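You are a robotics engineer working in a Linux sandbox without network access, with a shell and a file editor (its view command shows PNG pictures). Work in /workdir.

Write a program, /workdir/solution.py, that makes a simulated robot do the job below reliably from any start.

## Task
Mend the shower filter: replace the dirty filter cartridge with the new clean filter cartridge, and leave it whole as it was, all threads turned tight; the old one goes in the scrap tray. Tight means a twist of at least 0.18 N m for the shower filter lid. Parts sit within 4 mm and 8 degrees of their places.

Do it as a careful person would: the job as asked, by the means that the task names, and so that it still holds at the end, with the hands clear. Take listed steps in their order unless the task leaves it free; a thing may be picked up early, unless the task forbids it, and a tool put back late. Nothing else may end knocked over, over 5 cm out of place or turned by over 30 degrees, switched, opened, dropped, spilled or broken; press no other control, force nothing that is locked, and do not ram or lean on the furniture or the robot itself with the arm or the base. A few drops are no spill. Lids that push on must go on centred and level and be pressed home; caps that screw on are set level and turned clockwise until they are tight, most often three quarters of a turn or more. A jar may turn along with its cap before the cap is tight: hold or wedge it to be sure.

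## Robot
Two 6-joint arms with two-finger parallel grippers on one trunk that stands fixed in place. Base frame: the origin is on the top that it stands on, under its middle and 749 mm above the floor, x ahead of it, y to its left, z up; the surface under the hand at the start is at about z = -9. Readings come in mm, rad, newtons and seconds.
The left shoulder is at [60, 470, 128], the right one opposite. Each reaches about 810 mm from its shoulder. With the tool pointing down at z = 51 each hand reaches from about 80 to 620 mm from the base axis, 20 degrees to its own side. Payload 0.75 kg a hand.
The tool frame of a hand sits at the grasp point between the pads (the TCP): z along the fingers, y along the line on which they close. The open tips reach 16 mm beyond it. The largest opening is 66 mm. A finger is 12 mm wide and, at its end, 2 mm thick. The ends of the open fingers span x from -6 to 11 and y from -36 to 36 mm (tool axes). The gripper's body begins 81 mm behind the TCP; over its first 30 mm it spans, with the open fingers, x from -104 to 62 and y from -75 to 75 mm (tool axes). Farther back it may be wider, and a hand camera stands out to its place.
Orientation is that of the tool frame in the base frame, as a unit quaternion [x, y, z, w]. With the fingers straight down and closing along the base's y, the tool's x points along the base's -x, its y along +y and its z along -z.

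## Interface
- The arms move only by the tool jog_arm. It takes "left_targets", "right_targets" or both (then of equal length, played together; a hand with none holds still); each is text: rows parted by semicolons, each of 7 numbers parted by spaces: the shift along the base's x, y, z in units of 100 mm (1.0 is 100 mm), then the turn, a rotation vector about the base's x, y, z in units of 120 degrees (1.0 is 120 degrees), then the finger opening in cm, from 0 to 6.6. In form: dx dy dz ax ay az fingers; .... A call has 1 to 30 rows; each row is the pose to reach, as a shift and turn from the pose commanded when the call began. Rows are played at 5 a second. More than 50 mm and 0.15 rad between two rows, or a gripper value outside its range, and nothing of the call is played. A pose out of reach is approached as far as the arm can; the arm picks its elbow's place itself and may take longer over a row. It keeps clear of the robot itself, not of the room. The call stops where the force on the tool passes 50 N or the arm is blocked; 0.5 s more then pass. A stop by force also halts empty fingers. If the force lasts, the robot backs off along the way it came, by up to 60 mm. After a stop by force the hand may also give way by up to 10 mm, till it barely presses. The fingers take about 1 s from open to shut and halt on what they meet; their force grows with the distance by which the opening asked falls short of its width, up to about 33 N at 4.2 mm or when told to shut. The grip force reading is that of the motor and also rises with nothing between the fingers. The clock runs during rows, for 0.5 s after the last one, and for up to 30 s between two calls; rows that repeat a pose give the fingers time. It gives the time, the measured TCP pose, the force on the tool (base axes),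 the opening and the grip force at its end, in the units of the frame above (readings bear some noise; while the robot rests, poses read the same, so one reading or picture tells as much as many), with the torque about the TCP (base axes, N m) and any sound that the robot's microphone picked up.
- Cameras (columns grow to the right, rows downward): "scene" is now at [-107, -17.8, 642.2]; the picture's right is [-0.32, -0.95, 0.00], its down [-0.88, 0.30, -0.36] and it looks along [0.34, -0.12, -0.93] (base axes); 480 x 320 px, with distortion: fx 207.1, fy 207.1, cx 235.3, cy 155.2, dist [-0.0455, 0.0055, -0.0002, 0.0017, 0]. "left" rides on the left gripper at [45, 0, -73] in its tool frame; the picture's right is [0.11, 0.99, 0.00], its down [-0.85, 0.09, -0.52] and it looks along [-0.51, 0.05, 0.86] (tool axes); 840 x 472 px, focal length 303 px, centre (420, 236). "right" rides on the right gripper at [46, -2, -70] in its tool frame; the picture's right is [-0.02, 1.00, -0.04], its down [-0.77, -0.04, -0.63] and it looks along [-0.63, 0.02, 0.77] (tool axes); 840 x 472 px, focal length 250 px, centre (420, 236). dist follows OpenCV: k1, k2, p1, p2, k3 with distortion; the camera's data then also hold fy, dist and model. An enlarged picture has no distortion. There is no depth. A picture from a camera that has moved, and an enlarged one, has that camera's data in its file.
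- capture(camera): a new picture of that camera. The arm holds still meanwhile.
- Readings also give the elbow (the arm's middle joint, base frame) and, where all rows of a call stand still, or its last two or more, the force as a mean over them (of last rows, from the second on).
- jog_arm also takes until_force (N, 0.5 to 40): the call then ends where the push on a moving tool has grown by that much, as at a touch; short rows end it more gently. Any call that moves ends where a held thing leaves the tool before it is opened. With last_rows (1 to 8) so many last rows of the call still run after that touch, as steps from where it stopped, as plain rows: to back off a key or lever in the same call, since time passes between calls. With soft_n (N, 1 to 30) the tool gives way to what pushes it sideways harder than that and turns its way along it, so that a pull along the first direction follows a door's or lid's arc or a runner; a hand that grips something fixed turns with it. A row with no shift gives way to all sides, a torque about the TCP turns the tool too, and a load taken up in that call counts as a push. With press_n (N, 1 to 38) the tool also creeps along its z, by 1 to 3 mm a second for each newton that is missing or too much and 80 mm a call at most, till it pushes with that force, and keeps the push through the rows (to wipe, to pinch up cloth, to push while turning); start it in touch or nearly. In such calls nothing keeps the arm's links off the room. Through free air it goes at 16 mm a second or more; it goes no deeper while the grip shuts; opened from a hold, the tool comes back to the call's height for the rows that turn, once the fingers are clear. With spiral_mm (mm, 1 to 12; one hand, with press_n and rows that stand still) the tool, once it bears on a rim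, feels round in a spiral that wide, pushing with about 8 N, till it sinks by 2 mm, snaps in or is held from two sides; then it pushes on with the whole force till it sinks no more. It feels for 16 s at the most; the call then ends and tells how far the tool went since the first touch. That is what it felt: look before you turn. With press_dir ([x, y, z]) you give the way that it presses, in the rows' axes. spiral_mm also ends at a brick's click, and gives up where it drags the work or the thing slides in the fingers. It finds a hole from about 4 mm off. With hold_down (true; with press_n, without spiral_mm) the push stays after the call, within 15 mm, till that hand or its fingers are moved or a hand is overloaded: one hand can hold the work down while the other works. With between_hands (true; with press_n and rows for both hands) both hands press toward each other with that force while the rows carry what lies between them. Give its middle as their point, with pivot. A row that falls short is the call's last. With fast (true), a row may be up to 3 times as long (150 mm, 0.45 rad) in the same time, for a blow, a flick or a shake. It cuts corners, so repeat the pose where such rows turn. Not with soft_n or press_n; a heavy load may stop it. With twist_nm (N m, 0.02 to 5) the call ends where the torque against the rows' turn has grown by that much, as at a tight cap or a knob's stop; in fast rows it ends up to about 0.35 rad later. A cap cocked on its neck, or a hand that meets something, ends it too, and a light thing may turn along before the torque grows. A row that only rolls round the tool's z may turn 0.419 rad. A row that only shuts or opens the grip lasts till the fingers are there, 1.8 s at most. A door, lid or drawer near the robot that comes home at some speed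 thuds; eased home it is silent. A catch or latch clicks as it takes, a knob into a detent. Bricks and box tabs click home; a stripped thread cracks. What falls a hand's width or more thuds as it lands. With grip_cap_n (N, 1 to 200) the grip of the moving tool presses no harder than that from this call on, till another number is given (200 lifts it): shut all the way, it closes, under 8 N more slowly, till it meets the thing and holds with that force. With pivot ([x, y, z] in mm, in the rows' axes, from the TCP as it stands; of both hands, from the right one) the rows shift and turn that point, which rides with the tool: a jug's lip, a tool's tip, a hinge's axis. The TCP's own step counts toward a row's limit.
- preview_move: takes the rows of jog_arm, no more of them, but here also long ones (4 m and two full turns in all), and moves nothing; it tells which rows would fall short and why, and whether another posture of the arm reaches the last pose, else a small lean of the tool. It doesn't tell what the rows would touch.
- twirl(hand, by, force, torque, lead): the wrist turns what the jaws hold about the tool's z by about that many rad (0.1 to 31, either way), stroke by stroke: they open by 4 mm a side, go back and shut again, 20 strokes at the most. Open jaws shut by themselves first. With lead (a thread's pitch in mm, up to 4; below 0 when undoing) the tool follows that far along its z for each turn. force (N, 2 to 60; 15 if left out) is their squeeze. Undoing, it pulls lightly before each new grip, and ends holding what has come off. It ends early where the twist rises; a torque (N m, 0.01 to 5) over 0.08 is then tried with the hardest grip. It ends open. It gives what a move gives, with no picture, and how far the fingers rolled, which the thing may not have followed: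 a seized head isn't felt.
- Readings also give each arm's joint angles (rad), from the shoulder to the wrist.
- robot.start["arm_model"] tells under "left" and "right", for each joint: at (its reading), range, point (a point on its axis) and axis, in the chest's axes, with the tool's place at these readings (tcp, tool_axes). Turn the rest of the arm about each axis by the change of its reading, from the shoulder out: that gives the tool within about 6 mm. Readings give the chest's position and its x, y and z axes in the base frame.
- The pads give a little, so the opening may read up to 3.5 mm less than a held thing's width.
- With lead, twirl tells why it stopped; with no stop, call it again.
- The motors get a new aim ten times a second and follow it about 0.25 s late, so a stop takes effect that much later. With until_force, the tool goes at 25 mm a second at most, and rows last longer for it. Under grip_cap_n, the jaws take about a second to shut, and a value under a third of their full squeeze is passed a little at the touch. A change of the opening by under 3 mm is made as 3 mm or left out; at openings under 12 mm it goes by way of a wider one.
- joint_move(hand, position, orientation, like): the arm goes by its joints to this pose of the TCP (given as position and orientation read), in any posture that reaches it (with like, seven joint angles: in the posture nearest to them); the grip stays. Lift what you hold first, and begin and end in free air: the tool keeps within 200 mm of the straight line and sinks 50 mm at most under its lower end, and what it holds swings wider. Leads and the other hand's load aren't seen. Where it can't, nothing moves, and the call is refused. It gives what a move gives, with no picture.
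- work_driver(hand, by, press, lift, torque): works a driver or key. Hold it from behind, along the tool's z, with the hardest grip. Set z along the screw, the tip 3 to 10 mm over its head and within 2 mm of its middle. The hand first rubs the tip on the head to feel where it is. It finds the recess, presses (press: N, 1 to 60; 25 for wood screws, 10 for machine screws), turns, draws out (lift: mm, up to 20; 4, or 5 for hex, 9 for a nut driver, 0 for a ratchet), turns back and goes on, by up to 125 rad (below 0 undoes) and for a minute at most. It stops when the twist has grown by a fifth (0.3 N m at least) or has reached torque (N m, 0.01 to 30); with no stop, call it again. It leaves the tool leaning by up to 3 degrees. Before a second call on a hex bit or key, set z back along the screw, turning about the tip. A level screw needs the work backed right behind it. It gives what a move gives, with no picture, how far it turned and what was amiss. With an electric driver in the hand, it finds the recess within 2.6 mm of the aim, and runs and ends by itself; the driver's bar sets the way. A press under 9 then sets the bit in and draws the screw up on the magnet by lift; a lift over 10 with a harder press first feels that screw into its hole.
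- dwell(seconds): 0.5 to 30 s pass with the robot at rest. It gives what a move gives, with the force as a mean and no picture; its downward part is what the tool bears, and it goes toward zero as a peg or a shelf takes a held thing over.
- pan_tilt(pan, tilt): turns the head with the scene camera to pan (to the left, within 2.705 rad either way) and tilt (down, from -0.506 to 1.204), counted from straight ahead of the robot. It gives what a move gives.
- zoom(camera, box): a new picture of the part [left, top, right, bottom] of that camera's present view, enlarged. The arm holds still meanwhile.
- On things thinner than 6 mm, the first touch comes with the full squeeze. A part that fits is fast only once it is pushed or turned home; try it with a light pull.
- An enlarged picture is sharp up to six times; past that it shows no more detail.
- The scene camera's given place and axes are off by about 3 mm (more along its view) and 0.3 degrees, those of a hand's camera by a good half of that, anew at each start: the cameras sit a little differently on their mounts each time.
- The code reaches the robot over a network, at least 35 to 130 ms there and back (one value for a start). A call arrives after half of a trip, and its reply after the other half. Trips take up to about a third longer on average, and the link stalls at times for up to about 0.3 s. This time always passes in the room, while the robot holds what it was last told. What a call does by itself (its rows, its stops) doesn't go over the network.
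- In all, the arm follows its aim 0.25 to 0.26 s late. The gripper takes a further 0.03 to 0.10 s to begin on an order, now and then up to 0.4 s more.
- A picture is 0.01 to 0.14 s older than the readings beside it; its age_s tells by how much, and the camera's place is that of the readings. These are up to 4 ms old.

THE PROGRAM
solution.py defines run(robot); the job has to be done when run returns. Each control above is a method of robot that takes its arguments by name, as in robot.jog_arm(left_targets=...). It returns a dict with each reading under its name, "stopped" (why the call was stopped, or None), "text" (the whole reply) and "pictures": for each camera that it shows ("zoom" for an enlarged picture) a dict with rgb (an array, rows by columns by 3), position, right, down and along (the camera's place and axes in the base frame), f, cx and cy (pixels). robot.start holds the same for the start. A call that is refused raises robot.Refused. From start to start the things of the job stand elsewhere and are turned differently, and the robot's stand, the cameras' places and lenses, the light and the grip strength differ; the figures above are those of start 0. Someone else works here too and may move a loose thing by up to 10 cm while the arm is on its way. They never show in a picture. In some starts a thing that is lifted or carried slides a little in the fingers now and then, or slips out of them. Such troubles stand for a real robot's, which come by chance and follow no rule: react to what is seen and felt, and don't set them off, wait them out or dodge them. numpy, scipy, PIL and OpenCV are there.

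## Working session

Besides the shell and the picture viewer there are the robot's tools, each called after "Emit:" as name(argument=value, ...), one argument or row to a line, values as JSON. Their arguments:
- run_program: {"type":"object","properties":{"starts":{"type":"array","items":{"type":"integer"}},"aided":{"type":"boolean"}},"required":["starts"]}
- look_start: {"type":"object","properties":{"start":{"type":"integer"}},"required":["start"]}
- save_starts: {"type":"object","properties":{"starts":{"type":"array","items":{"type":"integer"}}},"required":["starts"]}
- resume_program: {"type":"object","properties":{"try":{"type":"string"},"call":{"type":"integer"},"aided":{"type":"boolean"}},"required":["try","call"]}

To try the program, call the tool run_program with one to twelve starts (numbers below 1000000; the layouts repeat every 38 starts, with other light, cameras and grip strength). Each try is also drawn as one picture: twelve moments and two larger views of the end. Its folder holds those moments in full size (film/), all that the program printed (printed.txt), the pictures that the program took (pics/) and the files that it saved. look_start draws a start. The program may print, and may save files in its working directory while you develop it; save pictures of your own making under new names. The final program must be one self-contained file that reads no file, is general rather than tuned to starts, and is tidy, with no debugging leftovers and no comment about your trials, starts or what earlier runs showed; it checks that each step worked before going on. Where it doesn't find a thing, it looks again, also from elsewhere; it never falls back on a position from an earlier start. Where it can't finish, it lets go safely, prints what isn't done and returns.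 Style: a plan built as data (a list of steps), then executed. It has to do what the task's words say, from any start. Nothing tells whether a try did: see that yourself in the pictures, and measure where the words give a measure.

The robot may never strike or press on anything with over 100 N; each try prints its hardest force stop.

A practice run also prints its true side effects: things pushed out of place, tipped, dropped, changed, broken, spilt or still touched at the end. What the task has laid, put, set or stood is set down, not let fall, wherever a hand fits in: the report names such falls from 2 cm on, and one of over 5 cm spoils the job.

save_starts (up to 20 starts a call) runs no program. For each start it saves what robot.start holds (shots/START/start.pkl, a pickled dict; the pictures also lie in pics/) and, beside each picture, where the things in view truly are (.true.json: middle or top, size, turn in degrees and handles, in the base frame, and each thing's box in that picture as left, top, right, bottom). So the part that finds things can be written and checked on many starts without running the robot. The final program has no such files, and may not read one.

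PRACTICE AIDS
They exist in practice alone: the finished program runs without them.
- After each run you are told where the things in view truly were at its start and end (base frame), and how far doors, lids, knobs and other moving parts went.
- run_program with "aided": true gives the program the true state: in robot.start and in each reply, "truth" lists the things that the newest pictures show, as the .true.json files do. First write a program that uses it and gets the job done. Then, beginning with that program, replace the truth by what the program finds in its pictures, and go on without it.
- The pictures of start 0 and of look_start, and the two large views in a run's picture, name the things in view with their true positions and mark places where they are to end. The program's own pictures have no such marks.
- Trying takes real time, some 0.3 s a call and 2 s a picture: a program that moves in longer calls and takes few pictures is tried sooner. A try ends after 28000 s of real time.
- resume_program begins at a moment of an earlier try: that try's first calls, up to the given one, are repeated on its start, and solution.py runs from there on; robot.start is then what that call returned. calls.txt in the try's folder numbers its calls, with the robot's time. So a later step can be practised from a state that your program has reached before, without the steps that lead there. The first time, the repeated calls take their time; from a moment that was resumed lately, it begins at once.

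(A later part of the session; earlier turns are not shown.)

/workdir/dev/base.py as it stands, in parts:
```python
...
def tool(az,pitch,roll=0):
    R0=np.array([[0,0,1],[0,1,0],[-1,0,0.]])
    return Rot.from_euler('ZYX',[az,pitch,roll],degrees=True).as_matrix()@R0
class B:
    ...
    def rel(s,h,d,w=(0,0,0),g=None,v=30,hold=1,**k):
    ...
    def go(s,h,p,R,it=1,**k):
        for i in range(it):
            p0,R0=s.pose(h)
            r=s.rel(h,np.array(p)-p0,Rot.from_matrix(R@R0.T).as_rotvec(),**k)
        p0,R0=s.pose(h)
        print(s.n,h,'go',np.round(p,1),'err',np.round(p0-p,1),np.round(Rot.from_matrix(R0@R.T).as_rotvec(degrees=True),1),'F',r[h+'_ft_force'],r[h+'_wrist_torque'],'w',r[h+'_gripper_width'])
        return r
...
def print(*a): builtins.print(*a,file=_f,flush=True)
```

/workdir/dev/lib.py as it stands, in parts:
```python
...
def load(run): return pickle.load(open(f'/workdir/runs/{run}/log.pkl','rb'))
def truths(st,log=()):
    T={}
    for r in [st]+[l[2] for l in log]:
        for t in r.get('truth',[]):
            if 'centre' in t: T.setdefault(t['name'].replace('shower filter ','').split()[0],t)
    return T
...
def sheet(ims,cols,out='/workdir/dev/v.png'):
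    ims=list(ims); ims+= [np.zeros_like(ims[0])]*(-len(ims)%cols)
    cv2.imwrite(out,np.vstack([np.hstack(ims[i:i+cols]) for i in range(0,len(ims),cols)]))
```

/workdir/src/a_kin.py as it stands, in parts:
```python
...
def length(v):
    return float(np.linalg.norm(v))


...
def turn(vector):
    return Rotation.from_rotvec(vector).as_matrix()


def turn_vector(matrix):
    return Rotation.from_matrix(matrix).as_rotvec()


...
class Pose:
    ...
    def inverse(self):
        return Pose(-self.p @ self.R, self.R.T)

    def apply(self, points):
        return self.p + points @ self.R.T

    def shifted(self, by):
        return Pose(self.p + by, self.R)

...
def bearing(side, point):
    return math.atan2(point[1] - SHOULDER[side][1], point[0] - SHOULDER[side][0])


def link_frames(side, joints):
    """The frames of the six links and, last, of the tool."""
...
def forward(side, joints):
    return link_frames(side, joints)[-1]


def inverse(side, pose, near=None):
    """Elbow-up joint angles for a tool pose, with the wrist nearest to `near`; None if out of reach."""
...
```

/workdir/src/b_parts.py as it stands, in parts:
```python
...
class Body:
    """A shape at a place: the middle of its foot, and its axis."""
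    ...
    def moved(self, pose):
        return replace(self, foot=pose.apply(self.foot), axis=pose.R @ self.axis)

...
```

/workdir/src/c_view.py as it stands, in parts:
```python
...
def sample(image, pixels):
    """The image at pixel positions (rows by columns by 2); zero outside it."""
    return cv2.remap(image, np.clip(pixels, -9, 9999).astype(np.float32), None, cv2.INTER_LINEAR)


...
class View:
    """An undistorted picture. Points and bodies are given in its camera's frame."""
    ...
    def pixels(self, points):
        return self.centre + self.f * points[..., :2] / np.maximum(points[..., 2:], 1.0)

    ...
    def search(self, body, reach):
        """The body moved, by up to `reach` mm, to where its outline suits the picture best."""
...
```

View /workdir/dev/v.png

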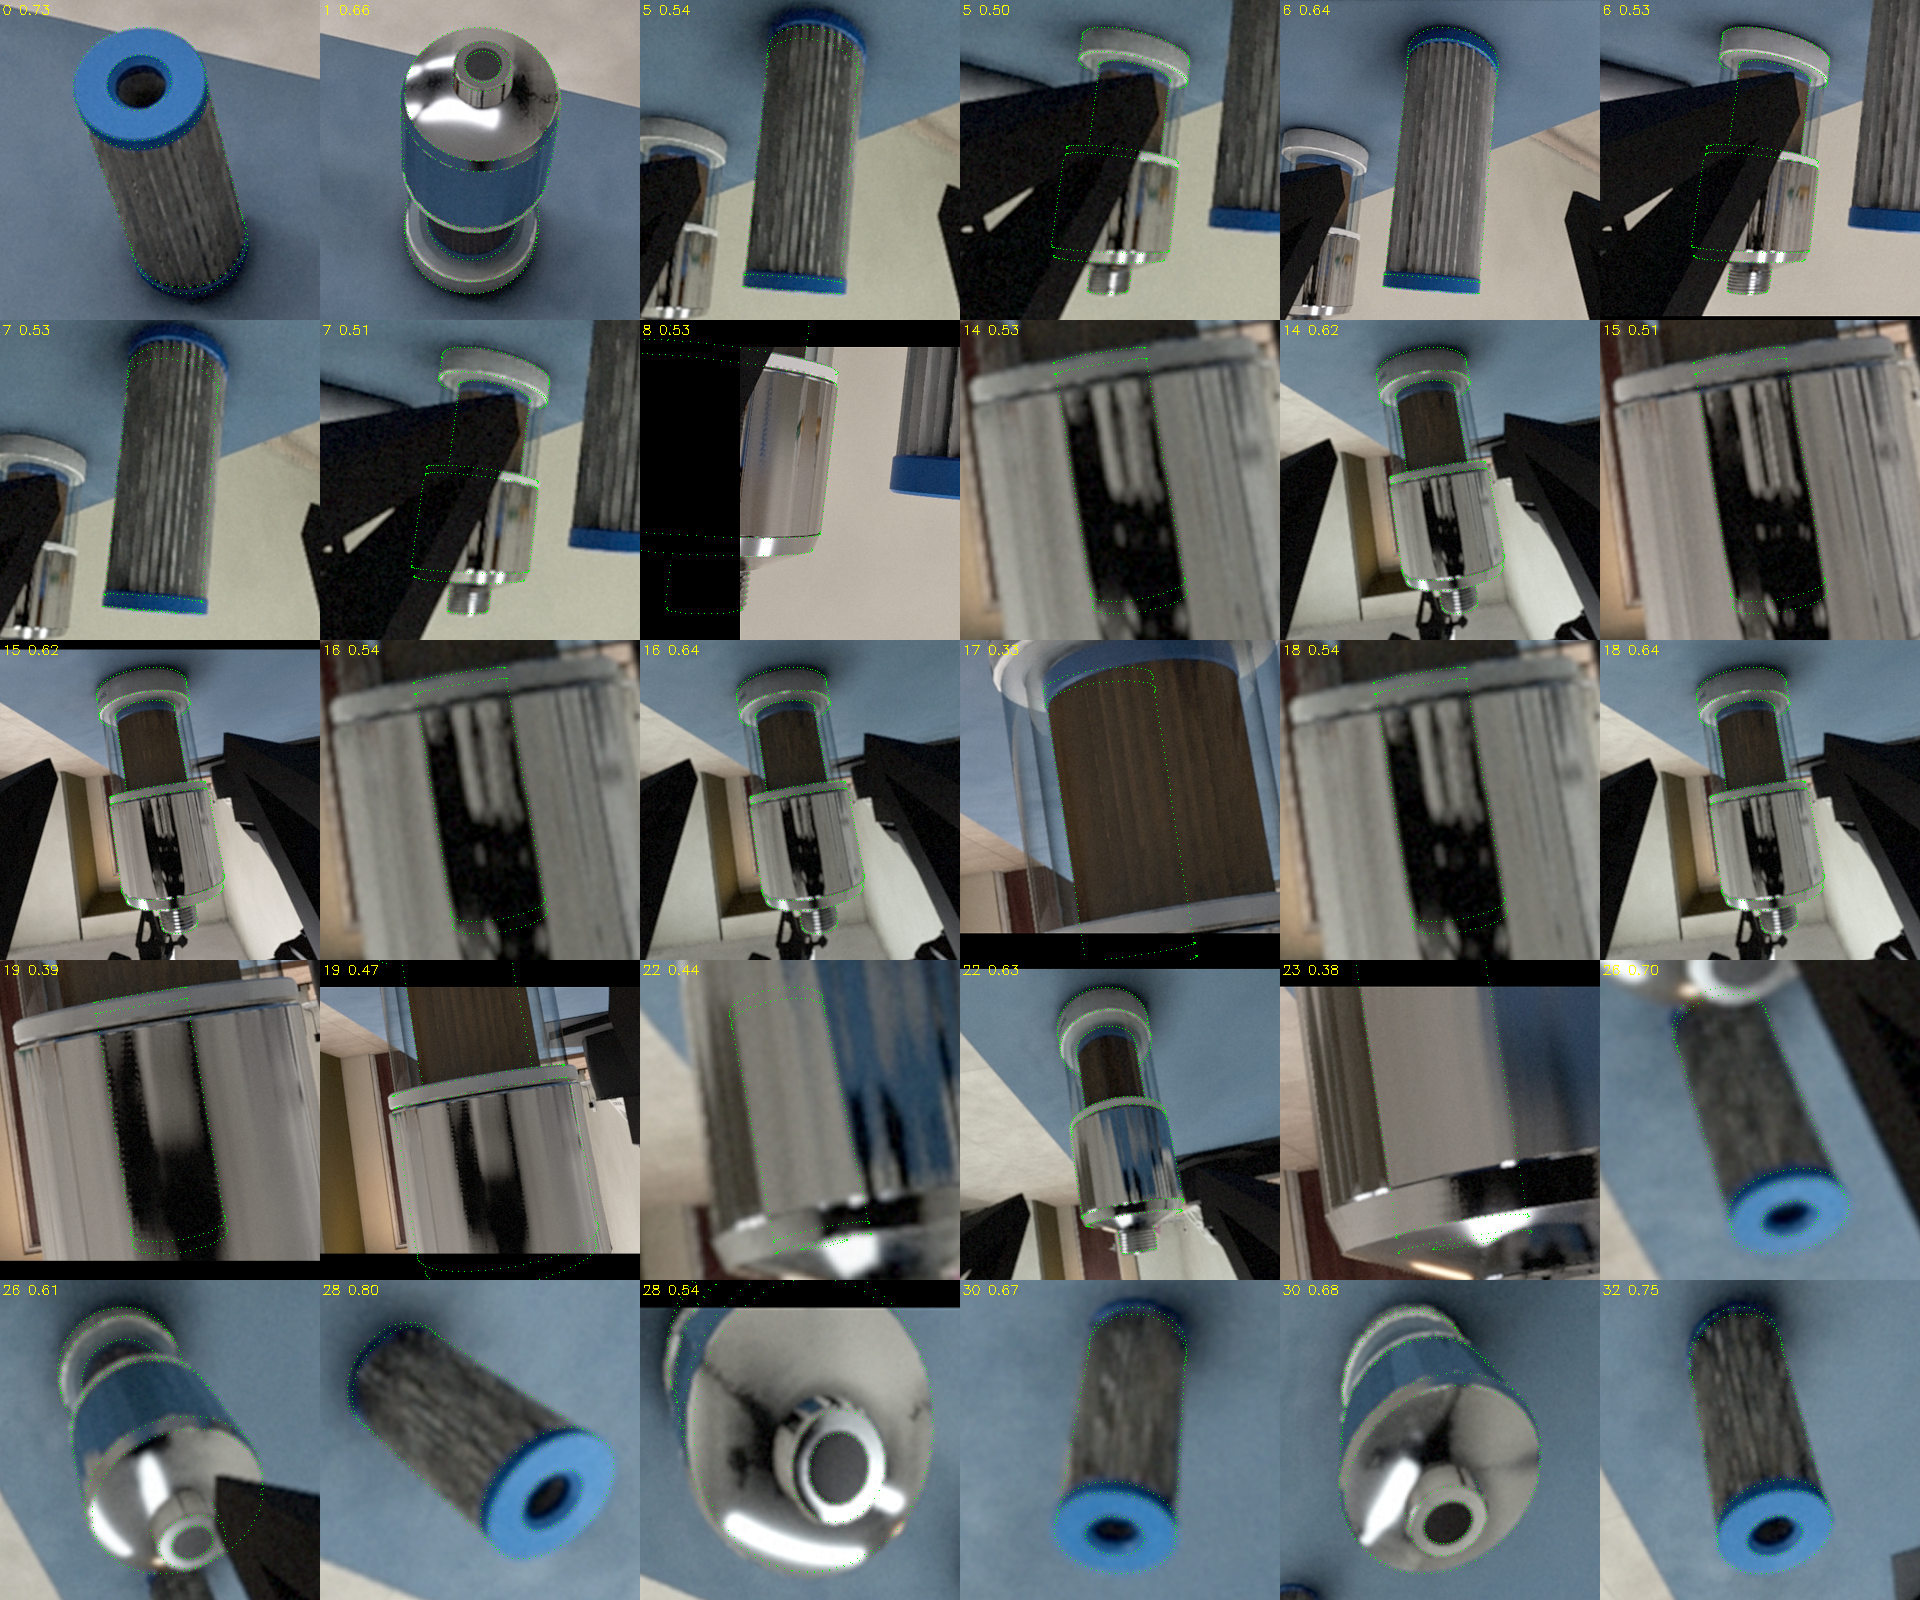

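```bash
cd /workdir && cat > src/d_calib.py <<'E'
# ------------------------------------------------------------- calibration

@dataclass
class Sighting:
    """A part seen standing upright, its foot `raised` above the table (at scale 1)."""
    camera: str
    joints: np.ndarray
    read_pose: Pose
    fit: Fit
    site: int
    raised: float


class Calibration:
    """One estimate, from all sightings, of the arms' and cameras' errors, the table's height,
    the parts' scale and the sites where parts stand or stood."""

    TABLE, SCALE = 0, 1
    MOUNT = {"scene": slice(2, 8), "left": slice(8, 14), "right": slice(14, 20)}
    OFFSETS = {"left": slice(20, 26), "right": slice(29, 35)}
    SHIFT = {"left": slice(26, 29), "right": slice(35, 38)}

    def __init__(self):
        arm = [*np.radians([1.2, 0.4, 0.4, 3.5, 2.5, 3.0]), 7, 7, 4]
        hand_camera = [0.9, 0.9, 1.6, 0.003, 0.003, 0.003]
        self.sd = np.array([6, 0.1, 2, 2, 3.5, 0.005, 0.005, 0.005] + 2 * hand_camera + 2 * arm)
        self.prior = np.r_[-5.0, 1.0, np.zeros(36)]
        self.x = self.prior.copy()
        self.spread = np.diag(self.sd ** 2)
        self.sightings = []

    @property
    def table(self):
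        return float(self.x[self.TABLE])

    @property
    def scale(self):
        return float(self.x[self.SCALE])

    def new_site(self, point):
        self.prior, self.x = np.r_[self.prior, point[:2]], np.r_[self.x, point[:2]]
        self.sd = np.r_[self.sd, 60, 60]
        self.spread = np.pad(self.spread, (0, 2)) + np.diag(np.r_[np.zeros(len(self.x) - 2), 3600, 3600])
        return len(self.x) - 2

    def standing(self, shape, site, raised=0.0):
        return Body(shape, np.r_[self.x[site:site + 2], self.table + raised * self.scale], UP, self.scale)

    def correction(self, side, joints):
        """What takes a hand's pose as read to its true pose."""
        true = forward(side, joints + self.x[self.OFFSETS[side]]).shifted(self.x[self.SHIFT[side]])
        return true @ forward(side, joints).inverse()

    def camera_pose(self, seen):
        mount = self.x[self.MOUNT[seen.camera]]
        pose = seen.read_pose @ Pose(mount[:3], turn(mount[3:]))
        return pose if seen.camera == "scene" else self.correction(seen.camera, seen.joints) @ pose

    def predict(self, seen, body):
        """A body's middle and axis in a camera's frame, and their slopes along the estimate."""
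        camera = self.camera_pose(seen)
        middle, axis = (body.middle - camera.p) @ camera.R, body.axis @ camera.R
        slopes = np.zeros((6, len(self.x)))
        slopes[:, self.MOUNT[seen.camera]] = -np.block([
            [np.eye(3), np.cross(np.eye(3), middle).T], [np.zeros((3, 3)), np.cross(np.eye(3), axis).T]])
        if seen.camera != "scene":
            frames = link_frames(seen.camera, seen.joints + self.x[self.OFFSETS[seen.camera]])
            axes = np.array([f.R[:, i] for f, i in zip(frames, JOINT_AXES)])
            levers = body.middle - np.array([f.p for f in frames[:6]])
            slopes[:, self.OFFSETS[seen.camera]] = -np.c_[np.cross(axes, levers) @ camera.R,
                                                          np.cross(axes, body.axis) @ camera.R].T
            slopes[:3, self.SHIFT[seen.camera]] = -camera.R.T
        return np.r_[middle, axis], slopes, camera

    def doubt(self, seen, body):
        """How far (mm) the body may appear from where it is expected in that camera."""
        slopes = self.predict(seen, body)[1][:3]
        return math.sqrt(np.linalg.eigvalsh(slopes @ self.spread @ slopes.T)[-1])

    def residual(self, sighting):
        found = sighting.fit.body
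        body = self.standing(found.shape, sighting.site, sighting.raised)
        value, slopes, camera = self.predict(sighting, body)
        slopes[:3, [sighting.site, sighting.site + 1, self.TABLE]] = camera.R.T
        slopes[:3, self.SCALE] = camera.R[2] * (sighting.raised + found.shape.height / 2) - value[:3] / self.scale
        value[:3] *= found.scale / self.scale
        return sighting.fit.weight @ (value - np.r_[found.middle, found.axis]), sighting.fit.weight @ slopes

    def surprise(self, sighting):
        """How many standard deviations a new sighting lies from the estimate."""
        miss, slopes = self.residual(sighting)
        return math.sqrt(miss @ np.linalg.solve(np.eye(5) + slopes @ self.spread @ slopes.T, miss))

    def add(self, sighting):
        self.sightings.append(sighting)
        for tolerance in (1e3, 12, 6, 3, 3, 3):
            information = np.diag(self.sd ** -2.0)
            gradient = (self.x - self.prior) / self.sd ** 2
            for seen in self.sightings:
                miss, slopes = self.residual(seen)
                trust = 1 / (1 + miss @ miss / tolerance ** 2)
                information += trust * slopes.T @ slopes
                gradient += trust * slopes.T @ miss
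            self.spread = np.linalg.inv(information)
            self.x = self.x - self.spread @ gradient


E
cat >> dev/lib.py <<'E'
def getq(l,h):
    if h=='scene': return None
    q=np.array(l[h+'_joint angles'])[[0,1,3,4,5,6]]
    return q*[-1,1,1,-1,1,-1] if h=='left' else q
def showcal(c):
    sd=np.sqrt(np.diag(c.spread))
    print('table %.2f+-%.2f scale %.4f+-%.4f'%(c.table,sd[0],c.scale,sd[1]),'sites',c.x[38:],'scene',c.x[2:5],np.degrees(c.x[5:8]))
    for h in SIDES: print(h,np.degrees(c.x[c.OFFSETS[h]]),'+-',np.degrees(sd[c.OFFSETS[h]]),c.x[c.SHIFT[h]],'cam',c.x[c.MOUNT[h]][:3])
E
cat > dev/t2.py <<'E'
exec(open('/workdir/dev/lib.py').read())
for run in ('007_start1','005_start0'):
    st,log=load(run); T=truths(st); pics=[(i,k['camera'],p,l) for i,(n,k,r,l) in enumerate(log) for c,p in r['pictures'].items() if c!='scene']
    cal=Calibration(); cal.x[1]=T['clean']['size'][2]/95
    sites={n:cal.new_site(np.array(T[n]['centre'])) for n in ('clean','housing')}
    for i,c,p,l in pics:
        v=View(p,c,getq(l,c))
        if c=='scene' and i>14: continue
        for name,sh in (('clean',CARTRIDGE),('housing',FILTER)):
            w=cal.standing(sh,sites[name]); b=w.moved(cal.camera_pose(v).inverse())
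            u=v.pixels(b.middle)
            if not ((u>0).all() and (u<v.size).all()) or length(b.middle)>380 and c!='scene': continue
            f=v.fit(v.search(b,5+2.5*cal.doubt(v,w)))
            if f is None or f.quality<.56: continue
            sg=Sighting(c,v.joints,v.read_pose,f,sites[name],0); su=cal.surprise(sg)
            print(f'{i}{c[0]}{name[0]} q{f.quality:.2f} d{cal.doubt(v,w):.1f} s{su:.1f}',end='; ')
            if su<6: cal.add(sg)
    print(); showcal(cal); print(np.array([length(cal.residual(s)[0]) for s in cal.sightings]))
    pickle.dump(cal.x,open(f'runs/{run}/cal.pkl','wb'))
E
python3 dev/t2.py
```

```text
0sc q0.73 d4.2 s1.4; 1sh q0.66 d3.6 s2.1; 6lc q0.56 d14.5 s0.8; 7lc q0.65 d4.8 s5.7; 14rh q0.64 d17.3 s0.6; 15rh q0.57 d3.9 s1.0; 16rh q0.64 d3.9 s0.7; 18rh q0.64 d3.9 s0.3; 19rh q0.75 d3.8 s2.2; 22rh q0.64 d6.1 s2.8; 26rc q0.69 d6.4 s2.8; 26rh q0.61 d3.3 s2.1; 28rc q0.80 d3.5 s3.5; 28rh q0.57 d3.1 s3.8; 30rc q0.67 d3.6 s3.7; 30rh q0.72 d3.1 s2.1; 32rc q0.73 d3.4 s2.3; 34rc q0.65 d3.4 s3.4; 36rc q0.75 d3.3 s2.6; 
table -3.50+-2.57 scale 1.0710+-0.0048 sites [220.19 189.3  197.22  38.04] scene [-0.21  0.17  1.06] [-0.42 -0.09  0.01]
left [-0.04 -0.01  0.02  0.01 -0.02  0.03] +- [0.94 0.38 0.37 2.26 1.04 2.36] [-0.93  1.08 -0.25] cam [-0.   -0.01 -0.07]
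right [-0.86  0.36  0.02  1.79  1.78 -1.39] +- [0.34 0.18 0.16 0.06 0.1  0.2 ] [ 1.8  -3.53  1.12] cam [1.22 1.05 2.33]
[0.91 1.76 2.59 5.4  1.16 1.88 1.01 1.21 1.95 2.83 3.11 2.21 2.46 3.85 3.62 2.14 3.61 2.69 1.95]
6sh q0.79 d4.1 s0.4; 7sh q0.80 d3.8 s1.6; 9sc q0.71 d3.6 s2.8; 18rc q0.69 d27.1 s1.6; 18rh q0.81 d5.9 s2.3; 21rh q0.82 d4.6 s4.1; 24rh q0.80 d4.1 s1.3; 27rh q0.78 d4.1 s1.2; 30rh q0.83 d3.9 s0.8; 33rc q0.82 d4.2 s3.8; 33rh q0.78 d4.1 s1.1; 36rc q0.81 d4.4 s3.2; 36rh q0.76 d4.3 s1.8; 39rh q0.81 d4.3 s1.3; 42rh q0.83 d4.1 s3.3; 45rc q0.80 d4.7 s2.9; 64rc q0.66 d3.3 s7.0; 64rh q0.74 d3.2 s3.2; 67rc q0.80 d3.2 s1.8; 83lh q0.74 d30.3 s1.9; 98lc q0.80 d5.5 s2.1; 101lh q0.80 d4.0 s3.4; 107lc q0.73 d4.4 s3.2; 107lh q0.74 d3.2 s1.5; 110lc q0.74 d2.9 s2.6; 110lh q0.77 d3.0 s1.6; 113lh q0.67 d3.0 s2.7; 126lc q0.74 d2.9 s1.6; 
table -6.43+-2.55 scale 0.9286+-0.0027 sites [  92.05  -23.65  199.64 -141.64] scene [-0.03  0.14  5.64] [-0.04 -0.04 -0.2 ]
left [-0.59 -0.07  0.28  2.48  0.21 -0.14] +- [0.31 0.19 0.3  0.11 0.35 0.19] [-0.26  0.06  4.23] cam [0.67 0.92 0.04]
right [-0.85  0.02 -0.42  2.46 -2.13  2.01] +- [0.33 0.27 0.29 0.11 0.31 0.25] [-8.45 -0.53  3.23] cam [ 3.43 -0.2  -0.92]
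[0.73 1.75 3.07 1.35 2.24 1.68 1.74 1.44 1.42 3.84 1.4  3.71 1.26 1.29 2.64 3.52 1.6  1.39 3.09 2.63 2.92 3.17 1.1  2.32 1.39 2.58 0.86]
```

```bash
cd /workdir && cat > dev/carve.py <<'E'
exec(open('/workdir/dev/lib.py').read())
st,log=load('005_start0'); cal=Calibration(); cal.x=pickle.load(open('runs/005_start0/cal.pkl','rb'))
def dark(v):
    s=cv2.GaussianBlur(v.rgb,(0,0),.8); return ((s.max(2)<48)&(s[...,2]-s[...,0]<14)&(s[...,0]-s[...,2]<6)).astype(np.float32)
def carve(lo,hi,frame,step=2,own=True):
    ax=[np.arange(a,b,step) for a,b in zip(lo,hi)]; G=np.stack(np.meshgrid(*ax,indexing='ij'),-1).astype(np.float32); sh=G.shape[:3]; G=G.reshape(sh[0],-1,3)
    free=np.zeros(G.shape[:2]); h=None
    for i,(n,k,r,l) in enumerate(log):
        if n=='jog_arm': h='left' if 'left_targets' in k else 'right'
        if h is None or not r['pictures']: continue
        c=k['camera']; v=View(list(r['pictures'].values())[0],c,getq(l,c))
        q=getq(l,h)+cal.x[cal.OFFSETS[h]]; F=link_frames(h,q)[frame].shifted(cal.x[cal.SHIFT[h]]) if frame is not None else Pose(np.zeros(3),np.eye(3))
        P=(cal.camera_pose(v).inverse()@F).apply(G)
        m=1-dark(v)
        if frame is None: s=cv2.GaussianBlur(v.rgb,(0,0),.8); m=((s[...,2]-s[...,0]>25)|(s.min(2)>70)).astype(np.float32)
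        free+=sample(m,v.pixels(P))*(P[...,2]>5)
    O=(free<2.5).reshape(sh); ims=[]
    for a,(i,j) in ((1,(0,2)),(0,(1,2)),(2,(0,1))):
        d=O.sum(a); im=cv2.resize(np.where(d>0,200-np.minimum(d*step*2,200),255).astype(np.uint8).T,None,fx=2*step,fy=2*step,interpolation=0); im=cv2.cvtColor(im,cv2.COLOR_GRAY2BGR)
        for t in range(-400,700,20):
            x=int((t-lo[i]+step/2)*2); y=int((t-lo[j]+step/2)*2)
            if 0<=x<im.shape[1]: im[::3,x]=(0,0,255); cv2.putText(im,str(t),(x-12,10),0,.33,(255,0,0))
            if 0<=y<im.shape[0]: im[y,::3]=(0,0,255); cv2.putText(im,str(t),(0,y),0,.33,(255,0,0))
        out=np.full((520,620,3),128,np.uint8); im=im[:520,:610]; out[:im.shape[0],:im.shape[1]]=im; ims.append(out)
    return ims
ims=carve((-120,-90,-230),(80,90,26),6)+carve((-150,-60,-70),(150,60,70),3,3)+carve((-100,-90,-10),(100,90,250),None,3)
sheet(ims,3)
E
python3 dev/carve.py
```

```text
(no output)
```

View /workdir/dev/v.png

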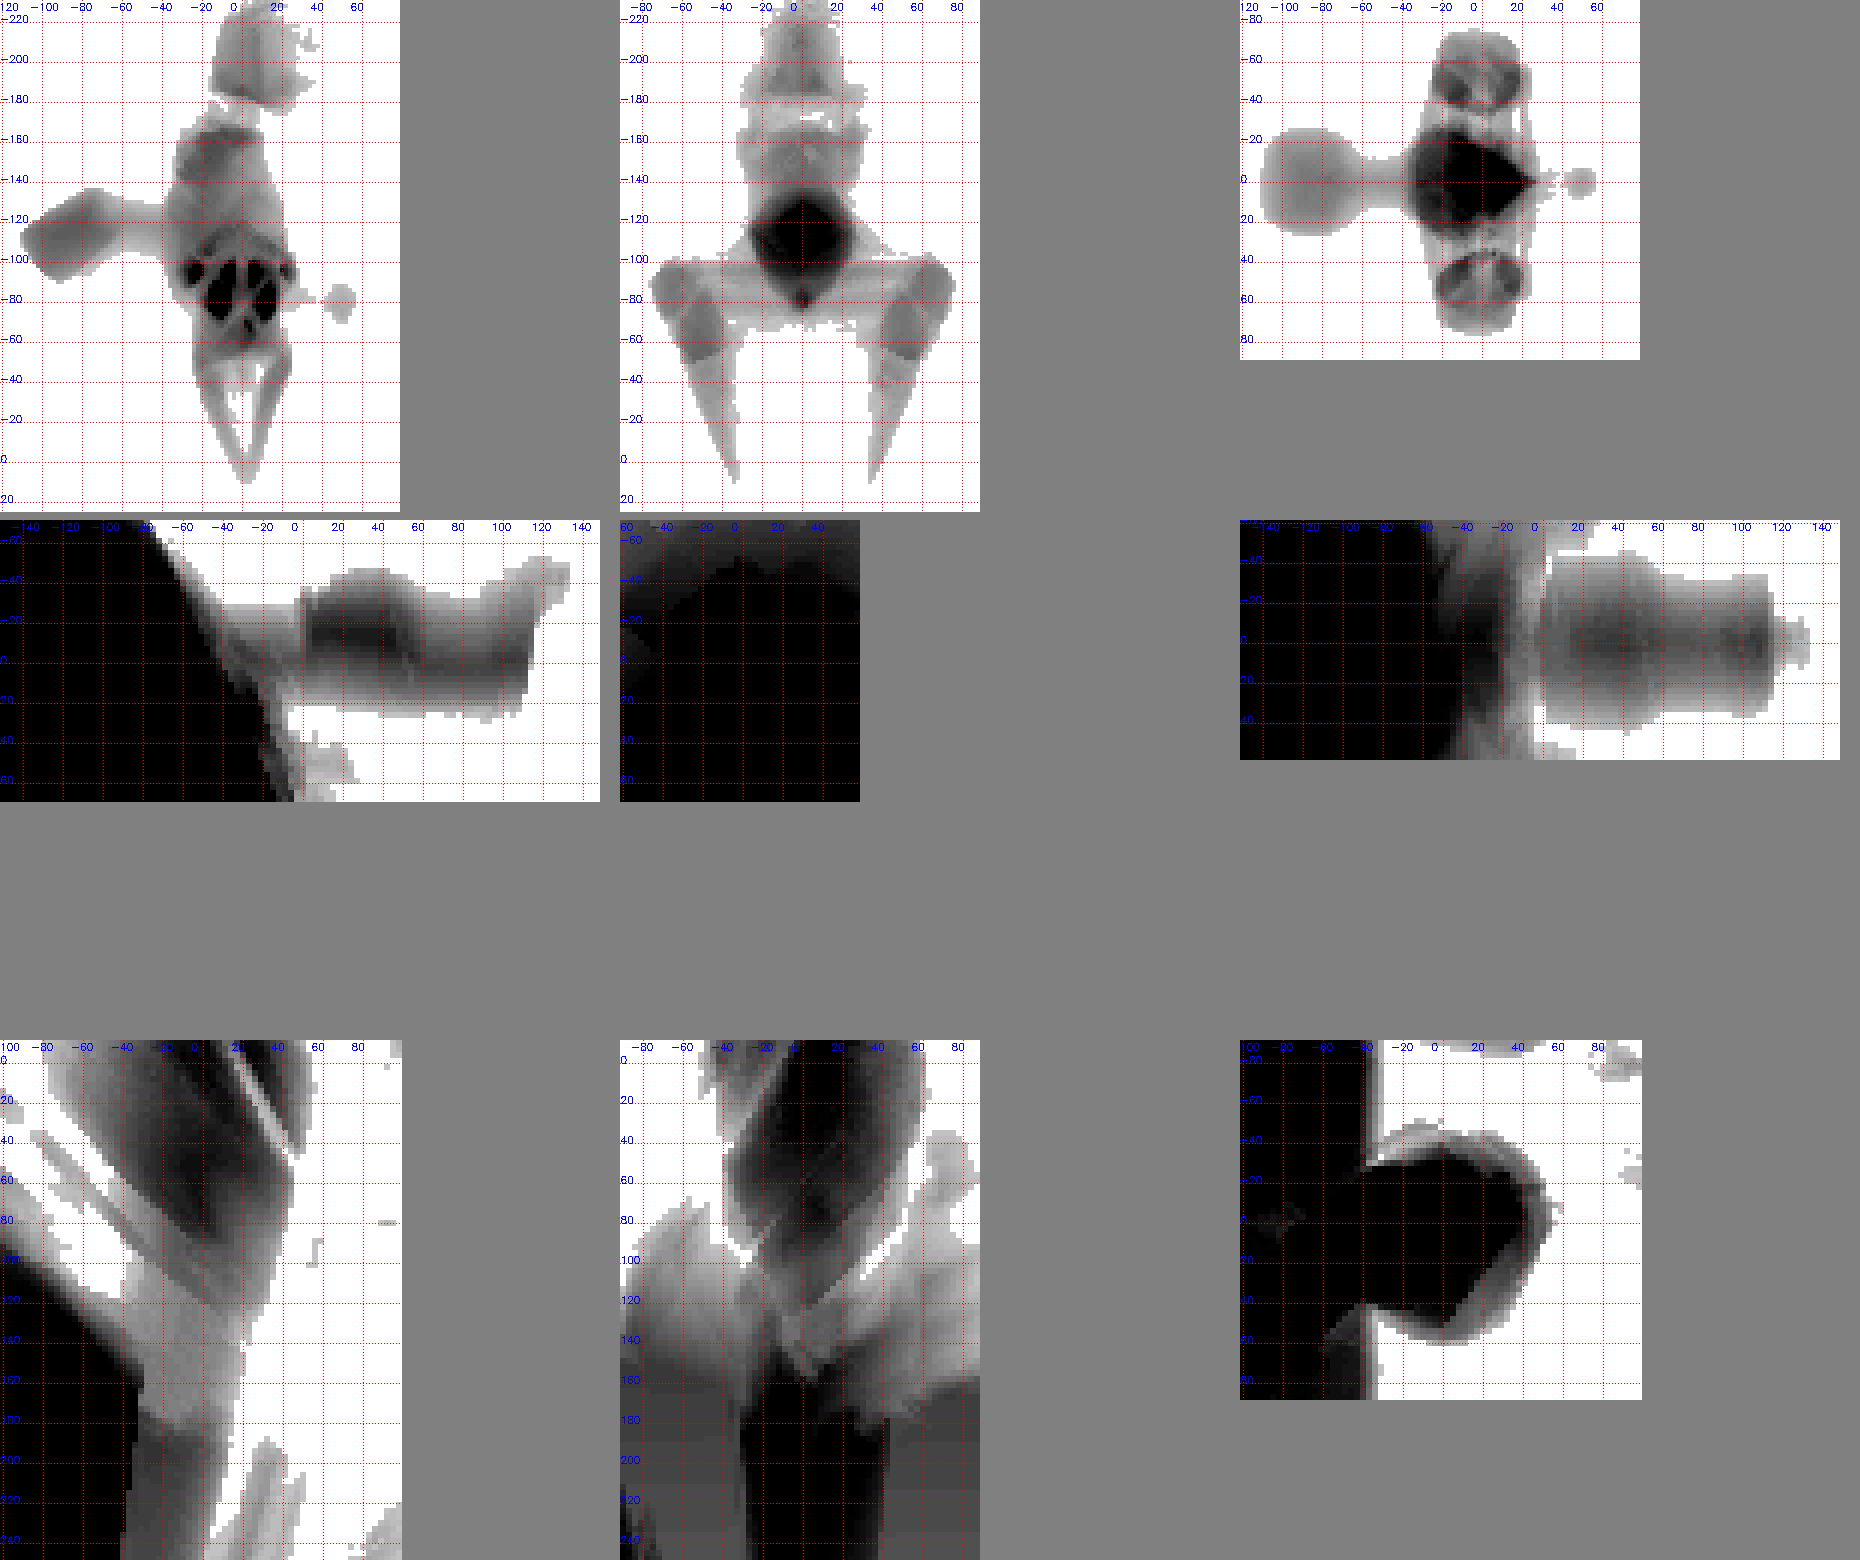

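```bash
cd /workdir && cat > dev/ctl.py <<'E'
exec(open('/workdir/dev/lib.py').read())
ims=[]
for run,h in (('006_start1','left'),('006_start9','left'),('005_start0','right')):
    st,log=load(run); rd=lambda l:Pose(np.array(l[h+'_position']),Rotation.from_quat(l[h+'_orientation']).as_matrix())
    cmd=rd(st); D=[]
    for n,k,r,l in log:
        if h+'_targets' not in k: continue
        if any('reach' in a for a in r): print('reach',[ (a,r[a]) for a in r if 'reach' in a]); break
        row=np.array(k[h+'_targets'].split(';')[-1].split(),float)
        cmd=Pose(cmd.p+100*row[:3],turn(np.radians(120*row[3:6]))@cmd.R)
        q=getq(l,h); qc=inverse(h,cmd,q); qm=inverse(h,rd(l),q)
        if qc is None or qm is None or abs(q[4])<.3: continue
        F=link_frames(h,q); W=np.array(l[h+'_ft_force']+l[h+'_wrist_torque'])
        tau=[(np.cross(F[6].p-f.p,W[:3])/1000+W[3:])@f.R[:,a] for f,a in zip(F,JOINT_AXES)]
        m=[.8,.79,.32,.41,.12,.7]; com=np.array([[0,0,0],[20,0,226],[105,0,0],[51,0,0],[47,0,10],[100,0,20]])
        g=[sum(np.cross(F[j].apply(com[j])-F[i].p,[0,0,-9.81e-3*m[j]])@F[i].R[:,JOINT_AXES[i]] for j in range(i,6)) for i in range(6)]
        D.append((np.degrees(qc-qm),tau,g))
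    e,tau,g=map(np.array,zip(*D)); print(run,len(e))
    for j in range(6):
        A=np.c_[tau[:,j],g[:,j],np.ones(len(e))]; c=np.linalg.lstsq(A,e[:,j],rcond=1e-6)[0]
        print(j,'lag pct',np.percentile(e[:,j],[5,25,50,75,95]),'tau pct',np.percentile(tau[:,j],[5,25,50,75,95]),'fit',c,'res %.3f'%(A@c-e[:,j]).std())
E
python3 dev/ctl.py
```

```text
reach [('left hand out of reach, approached as far as the arm can', "row 1 (row 1: the arm can't take that pose from this posture; short by 6.0 mm and 0.035 rad)")]
006_start1 12
0 lag pct [-0.87 -0.65 -0.46 -0.32 -0.21] tau pct [-0.55 -0.1   0.02  0.28  0.33] fit [-0.38  0.   -0.51] res 0.209
1 lag pct [-0.47 -0.3   0.3   0.77  0.94] tau pct [-1.37 -1.16 -0.33 -0.06  0.94] fit [-0.39  0.49 -1.93] res 0.343
2 lag pct [-0.44  0.24  0.39  0.54  0.68] tau pct [-2.86 -2.36 -1.51 -0.48  3.45] fit [-0.11  0.1  -0.19] res 0.288
3 lag pct [0.6  0.77 0.83 0.92 1.07] tau pct [-0.25 -0.04  0.07  0.13  0.22] fit [-0.26  1.48  0.81] res 0.121
4 lag pct [-1.56 -0.73 -0.46 -0.29 -0.07] tau pct [-1.62 -1.41 -0.15  0.12  1.69] fit [ -0.31 -16.07   1.92] res 0.412
5 lag pct [-1.04 -0.8  -0.59 -0.4  -0.13] tau pct [-0.12 -0.06  0.01  0.06  0.07] fit [ -2.94 -13.55  -0.56] res 0.231
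reach [('left hand out of reach, approached as far as the arm can', "row 1 (row 1: the arm can't take that pose from this posture; short by 5.0 mm and 0.035 rad)")]
006_start9 12
0 lag pct [-1.14 -0.96 -0.8  -0.61 -0.57] tau pct [-0.32 -0.05  0.03  0.2   0.47] fit [-0.65  0.   -0.78] res 0.141
1 lag pct [-0.46 -0.31  0.38  1.03  1.18] tau pct [-0.95 -0.69 -0.02  0.21  1.14] fit [-0.55  0.78 -2.79] res 0.357
2 lag pct [-0.34 -0.14  0.3   0.71  0.91] tau pct [-2.16 -1.83 -0.95 -0.04  2.83] fit [-0.11  1.53 -5.45] res 0.280
3 lag pct [0.92 1.07 1.17 1.28 1.42] tau pct [-0.19 -0.05  0.02  0.12  0.33] fit [-0.13 -0.41  1.19] res 0.161
4 lag pct [-1.93 -1.   -0.85 -0.67 -0.45] tau pct [-1.33 -1.22 -0.07  0.21  1.38] fit [ -0.35 -18.98   2.06] res 0.388
5 lag pct [-1.41 -1.24 -1.1  -0.57 -0.45] tau pct [-0.11 -0.03  0.    0.09  0.12] fit [-1.92  3.18 -0.96] res 0.315
005_start0 20
0 lag pct [-0.83 -0.39 -0.15  0.38  0.43] tau pct [-0.46 -0.2   0.03  0.25  0.43] fit [-0.95  0.   -0.09] res 0.373
1 lag pct [-1.13 -0.64  0.19  0.48  0.81] tau pct [-0.79 -0.4  -0.14  0.85  1.11] fit [ 0.26 -0.13  0.51] res 0.655
2 lag pct [-1.68 -0.87 -0.35  0.12  0.86] tau pct [-2.58 -1.89 -0.18  2.65  3.74] fit [-0.29 -2.02  7.41] res 0.308
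3 lag pct [-0.91 -0.36 -0.28  0.53  0.84] tau pct [-0.31 -0.04  0.07  0.17  0.33] fit [ 0.46  7.01 -0.27] res 0.363
4 lag pct [-1.46 -0.26  0.02  0.22  0.71] tau pct [-1.57 -0.99  0.08  1.11  2.48] fit [ 0.27  2.89 -0.57] res 0.308
5 lag pct [-0.56 -0.4  -0.03  0.08  0.71] tau pct [-0.11 -0.07  0.04  0.09  0.1 ] fit [-1.17 25.69 -0.01] res 0.463
```

```bash
cd /workdir && cat src/a_kin.py dev/base.py > solution.py; cat >> solution.py <<'E'
def run(robot):
    b=B(robot)
    b.go('right',[300,-420,260],tool(10,90)); b.go('left',[300,420,260],tool(-10,90))
    for h,sg,p,pi in (('left',-1,[200,130,230],90),('right',1,[200,-50,200],20)):
        b.go(h,p,tool(np.degrees(bearing(h,p)),pi))
        q0=inverse(h,Pose(*b.pose(h))); c=0
        for d in [.2]*10+[-.2]*14+[.2]*12+[-2,2,0,0,-1,-1,1,1]:
            A=forward(h,q0+np.radians(c)); c+=d; Bp=forward(h,q0+np.radians(c))
            r=b.rel(h,Bp.p-A.p,turn_vector(Bp.R@A.R.T),hold=1)
            print('H',h,'%.1f'%c,np.round(np.degrees(inverse(h,Pose(*b.pose(h)))-q0),2),r[h+'_ft_force'])
E
```

```text
(no output)
```

Emit:
run_program(
  starts=[1,2],
  aided=true,
)

```text
start 1: the program ran to its end; ended at 100 s after 92 calls; force stops 0; side effects: none; picture: runs/008_start1/film.png
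truly, at the start (base frame, mm): shower filter housing middle [200.0, 39.0, 41.0], turned 75.0 degrees; clean filter cartridge middle [222.0, 189.0, 50.0], turned 126.0 degrees; shower filter lid middle [200.0, 39.0, 108.0], turned -173.0 degrees; dirty filter cartridge middle [200.0, 39.0, 65.0], turned 75.0 degrees; scrap tray top [88.0, -157.0, 3.0], turned 80.0 degrees; scrap tray middle [88.0, -157.0, 13.0], turned 80.0 degrees
truly, at the end (base frame, mm): shower filter housing middle [200.0, 39.0, 41.0], turned 75.0 degrees; clean filter cartridge middle [222.0, 189.0, 50.0], turned 126.0 degrees; shower filter lid middle [200.0, 39.0, 108.0], turned -173.0 degrees; dirty filter cartridge middle [200.0, 39.0, 65.0], turned 75.0 degrees; scrap tray top [88.0, -157.0, 3.0], turned 80.0 degrees; scrap tray middle [88.0, -157.0, 13.0], turned 80.0 degrees; leaflet middle [-220.0, 69.0, 132.0], turned 72.0 degrees

start 2: the program ran to its end; ended at 100 s after 92 calls; force stops 0; side effects: none; picture: runs/008_start2/film.png
truly, at the start (base frame, mm): shower filter housing middle [113.0, 176.0, 33.0], turned 115.0 degrees; clean filter cartridge middle [167.0, 35.0, 42.0], turned 172.0 degrees; shower filter lid middle [113.0, 176.0, 99.0], turned -14.0 degrees; scrap tray top [50.0, -160.0, -4.0], turned 87.0 degrees
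truly, at the end (base frame, mm): shower filter housing middle [113.0, 176.0, 33.0], turned 115.0 degrees; clean filter cartridge middle [167.0, 35.0, 42.0], turned 172.0 degrees; shower filter lid middle [113.0, 176.0, 99.0], turned -14.0 degrees; dirty filter cartridge middle [113.0, 176.0, 57.0], turned 115.0 degrees; scrap tray top [50.0, -160.0, -4.0], turned 87.0 degrees; scrap tray middle [50.0, -160.0, 8.0], turned 87.0 degrees; leaflet middle [-220.0, 16.0, 118.0], turned 75.0 degrees
```

```bash
cd /workdir && grep '^H left' runs/008_start1/out.txt | cut -c8- | awk 'NR%2==0||NR>36'; echo; grep '^H right' runs/008_start2/out.txt | cut -c9- | awk 'NR%2==0||NR>36'
```

```text
0.4 [ 0.03  0.67 -0.37  0.29  0.72  0.54] [-2.8, 2.7, -1.1]
0.8 [ 0.46  0.9  -0.37  0.59  1.09  1.13] [0.3, -2.7, 4.0]
1.2 [0.76 1.01 0.17 0.87 1.29 1.59] [-0.7, -1.0, 2.5]
1.6 [1.16 1.66 0.48 1.22 1.74 2.15] [-1.0, -2.0, 3.9]
2.0 [1.45 2.09 0.57 1.81 2.26 2.43] [0.1, -2.9, 3.4]
1.6 [1.43 2.05 0.64 1.61 2.1  2.42] [-0.4, 1.4, -0.7]
1.2 [0.98 2.03 0.63 1.34 1.87 1.87] [0.3, 1.9, -3.4]
0.8 [0.9  2.09 0.07 0.84 1.64 1.73] [0.6, 1.5, -4.7]
0.4 [ 0.34  1.76 -0.27  0.63  1.1   1.01] [1.3, -0.3, -5.0]
0.0 [ 0.01  1.34 -0.58  0.13  0.7   0.68] [0.6, 1.1, -4.2]
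-0.4 [-0.4   1.01 -1.2  -0.29  0.41  0.26] [1.1, -0.1, -5.1]
-0.8 [-0.64  0.66 -1.59 -0.75 -0.   -0.14] [0.6, 0.8, -5.7]
-0.4 [-0.64  0.61 -1.65 -0.57  0.23 -0.14] [0.4, -0.2, -1.8]
-0.0 [-0.6   0.62 -1.49 -0.09  0.39 -0.09] [2.1, -4.2, 4.7]
0.4 [-0.17  0.65 -1.21  0.38  0.82  0.51] [0.5, -3.3, 4.3]
0.8 [ 0.4   1.   -0.8   0.91  1.35  1.08] [0.0, -1.2, 3.2]
1.2 [ 0.71  1.41 -0.25  0.94  1.63  1.54] [-0.8, -2.2, 3.4]
1.6 [1.1  1.84 0.31 1.38 2.11 2.09] [-0.7, 2.3, 0.6]
-0.4 [-0.29  0.96 -1.03 -0.29  0.28  0.63] [1.1, 1.9, -4.7]
1.6 [ 1.2   1.85 -0.05  1.42  1.95  1.78] [0.0, -0.7, 4.1]
1.6 [ 1.2   1.85 -0.05  1.42  1.95  1.78] [0.0, -2.4, 3.3]
1.6 [ 1.2   1.85 -0.05  1.42  1.95  1.78] [0.5, -1.9, 2.9]
0.6 [ 0.8   1.82 -0.27  0.69  1.63  1.38] [-0.4, 2.4, -4.3]
-0.4 [-0.36  0.79 -1.21 -0.48  0.51  0.15] [1.1, 1.0, -5.4]
0.6 [-0.08  0.77 -1.16  0.45  1.37  0.6 ] [-0.6, -1.6, 3.0]
1.6 [1.09 1.5  0.39 1.42 1.87 1.82] [0.0, -1.2, 2.8]

0.4 [ 0.42  0.46  0.41 -2.14  0.06  2.78] [-1.1, 0.8, 2.7]
0.8 [ 0.68  0.8   0.94 -0.53  0.38  2.19] [-0.3, -0.3, 1.1]
1.2 [ 1.37  1.17  1.29 -8.19  0.84 10.86] [0.4, 0.7, 2.7]
1.6 [ 1.61  1.67  1.74 -1.66  1.    4.73] [-0.9, 0.4, 1.7]
2.0 [ 2.23  1.97  2.05 -2.97  1.71  6.99] [-1.3, 1.0, 2.0]
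1.6 [ 2.14  1.96  2.07 -2.67  1.76  5.91] [1.8, 0.1, -1.8]
1.2 [ 1.99  1.94  1.99 -2.85  1.22  5.67] [1.3, 1.5, -2.7]
0.8 [ 1.49  1.52  1.53 -3.79  0.59  5.55] [1.4, 0.9, -2.8]
0.4 [1.09 1.05 1.02 0.51 0.75 0.37] [0.2, -1.4, -4.2]
0.0 [ 0.7   0.75  0.73 -2.25  0.14  2.37] [1.2, -0.1, -6.2]
-0.4 [ 0.13  0.24  0.51  1.54 -0.57 -2.09] [-0.1, -0.7, -3.8]
-0.8 [-0.32 -0.23 -0.02  6.05 -0.78 -7.25] [1.1, 0.8, -3.6]
-0.4 [-0.32 -0.25  0.01  1.14 -0.77 -2.12] [0.8, -0.3, -1.1]
-0.0 [-0.05 -0.08  0.02 -0.28 -0.16  0.3 ] [0.3, 0.4, 3.0]
0.4 [ 0.37  0.31  0.42 -1.23  0.41  2.02] [-1.2, -0.3, 1.7]
0.8 [ 0.76  0.89  0.73  1.95  0.77 -0.27] [-0.5, -0.1, 1.7]
1.2 [ 1.06  1.08  1.23  3.46  0.76 -1.21] [1.2, 0.8, 2.3]
1.6 [ 1.71  1.52  1.58 -2.51  1.49  5.84] [1.3, 1.1, 3.4]
-0.4 [ 0.29  0.67  0.35 -7.77 -0.59  7.11] [1.3, 0.9, -2.8]
1.6 [  1.88   1.76   1.69 -10.52   1.05  13.7 ] [1.2, 1.8, 1.3]
1.6 [ 1.82  1.74  1.77 -9.19  0.92 12.21] [0.4, 1.2, 1.5]
1.6 [ 1.82  1.74  1.77 -9.19  0.92 12.21] [1.5, 2.0, 2.1]
0.6 [ 1.32  1.31  1.67 -9.84  0.24 11.23] [1.0, 0.4, -3.5]
-0.4 [  0.32   0.45   0.56 -12.36  -0.52  11.93] [0.2, -1.1, -3.6]
0.6 [ 0.84  0.43  0.87 -9.89  0.13 11.08] [-0.5, 1.5, 2.2]
1.6 [ 1.92  1.21  1.87 -5.27  1.48  8.53] [-0.9, 0.1, 2.6]
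```

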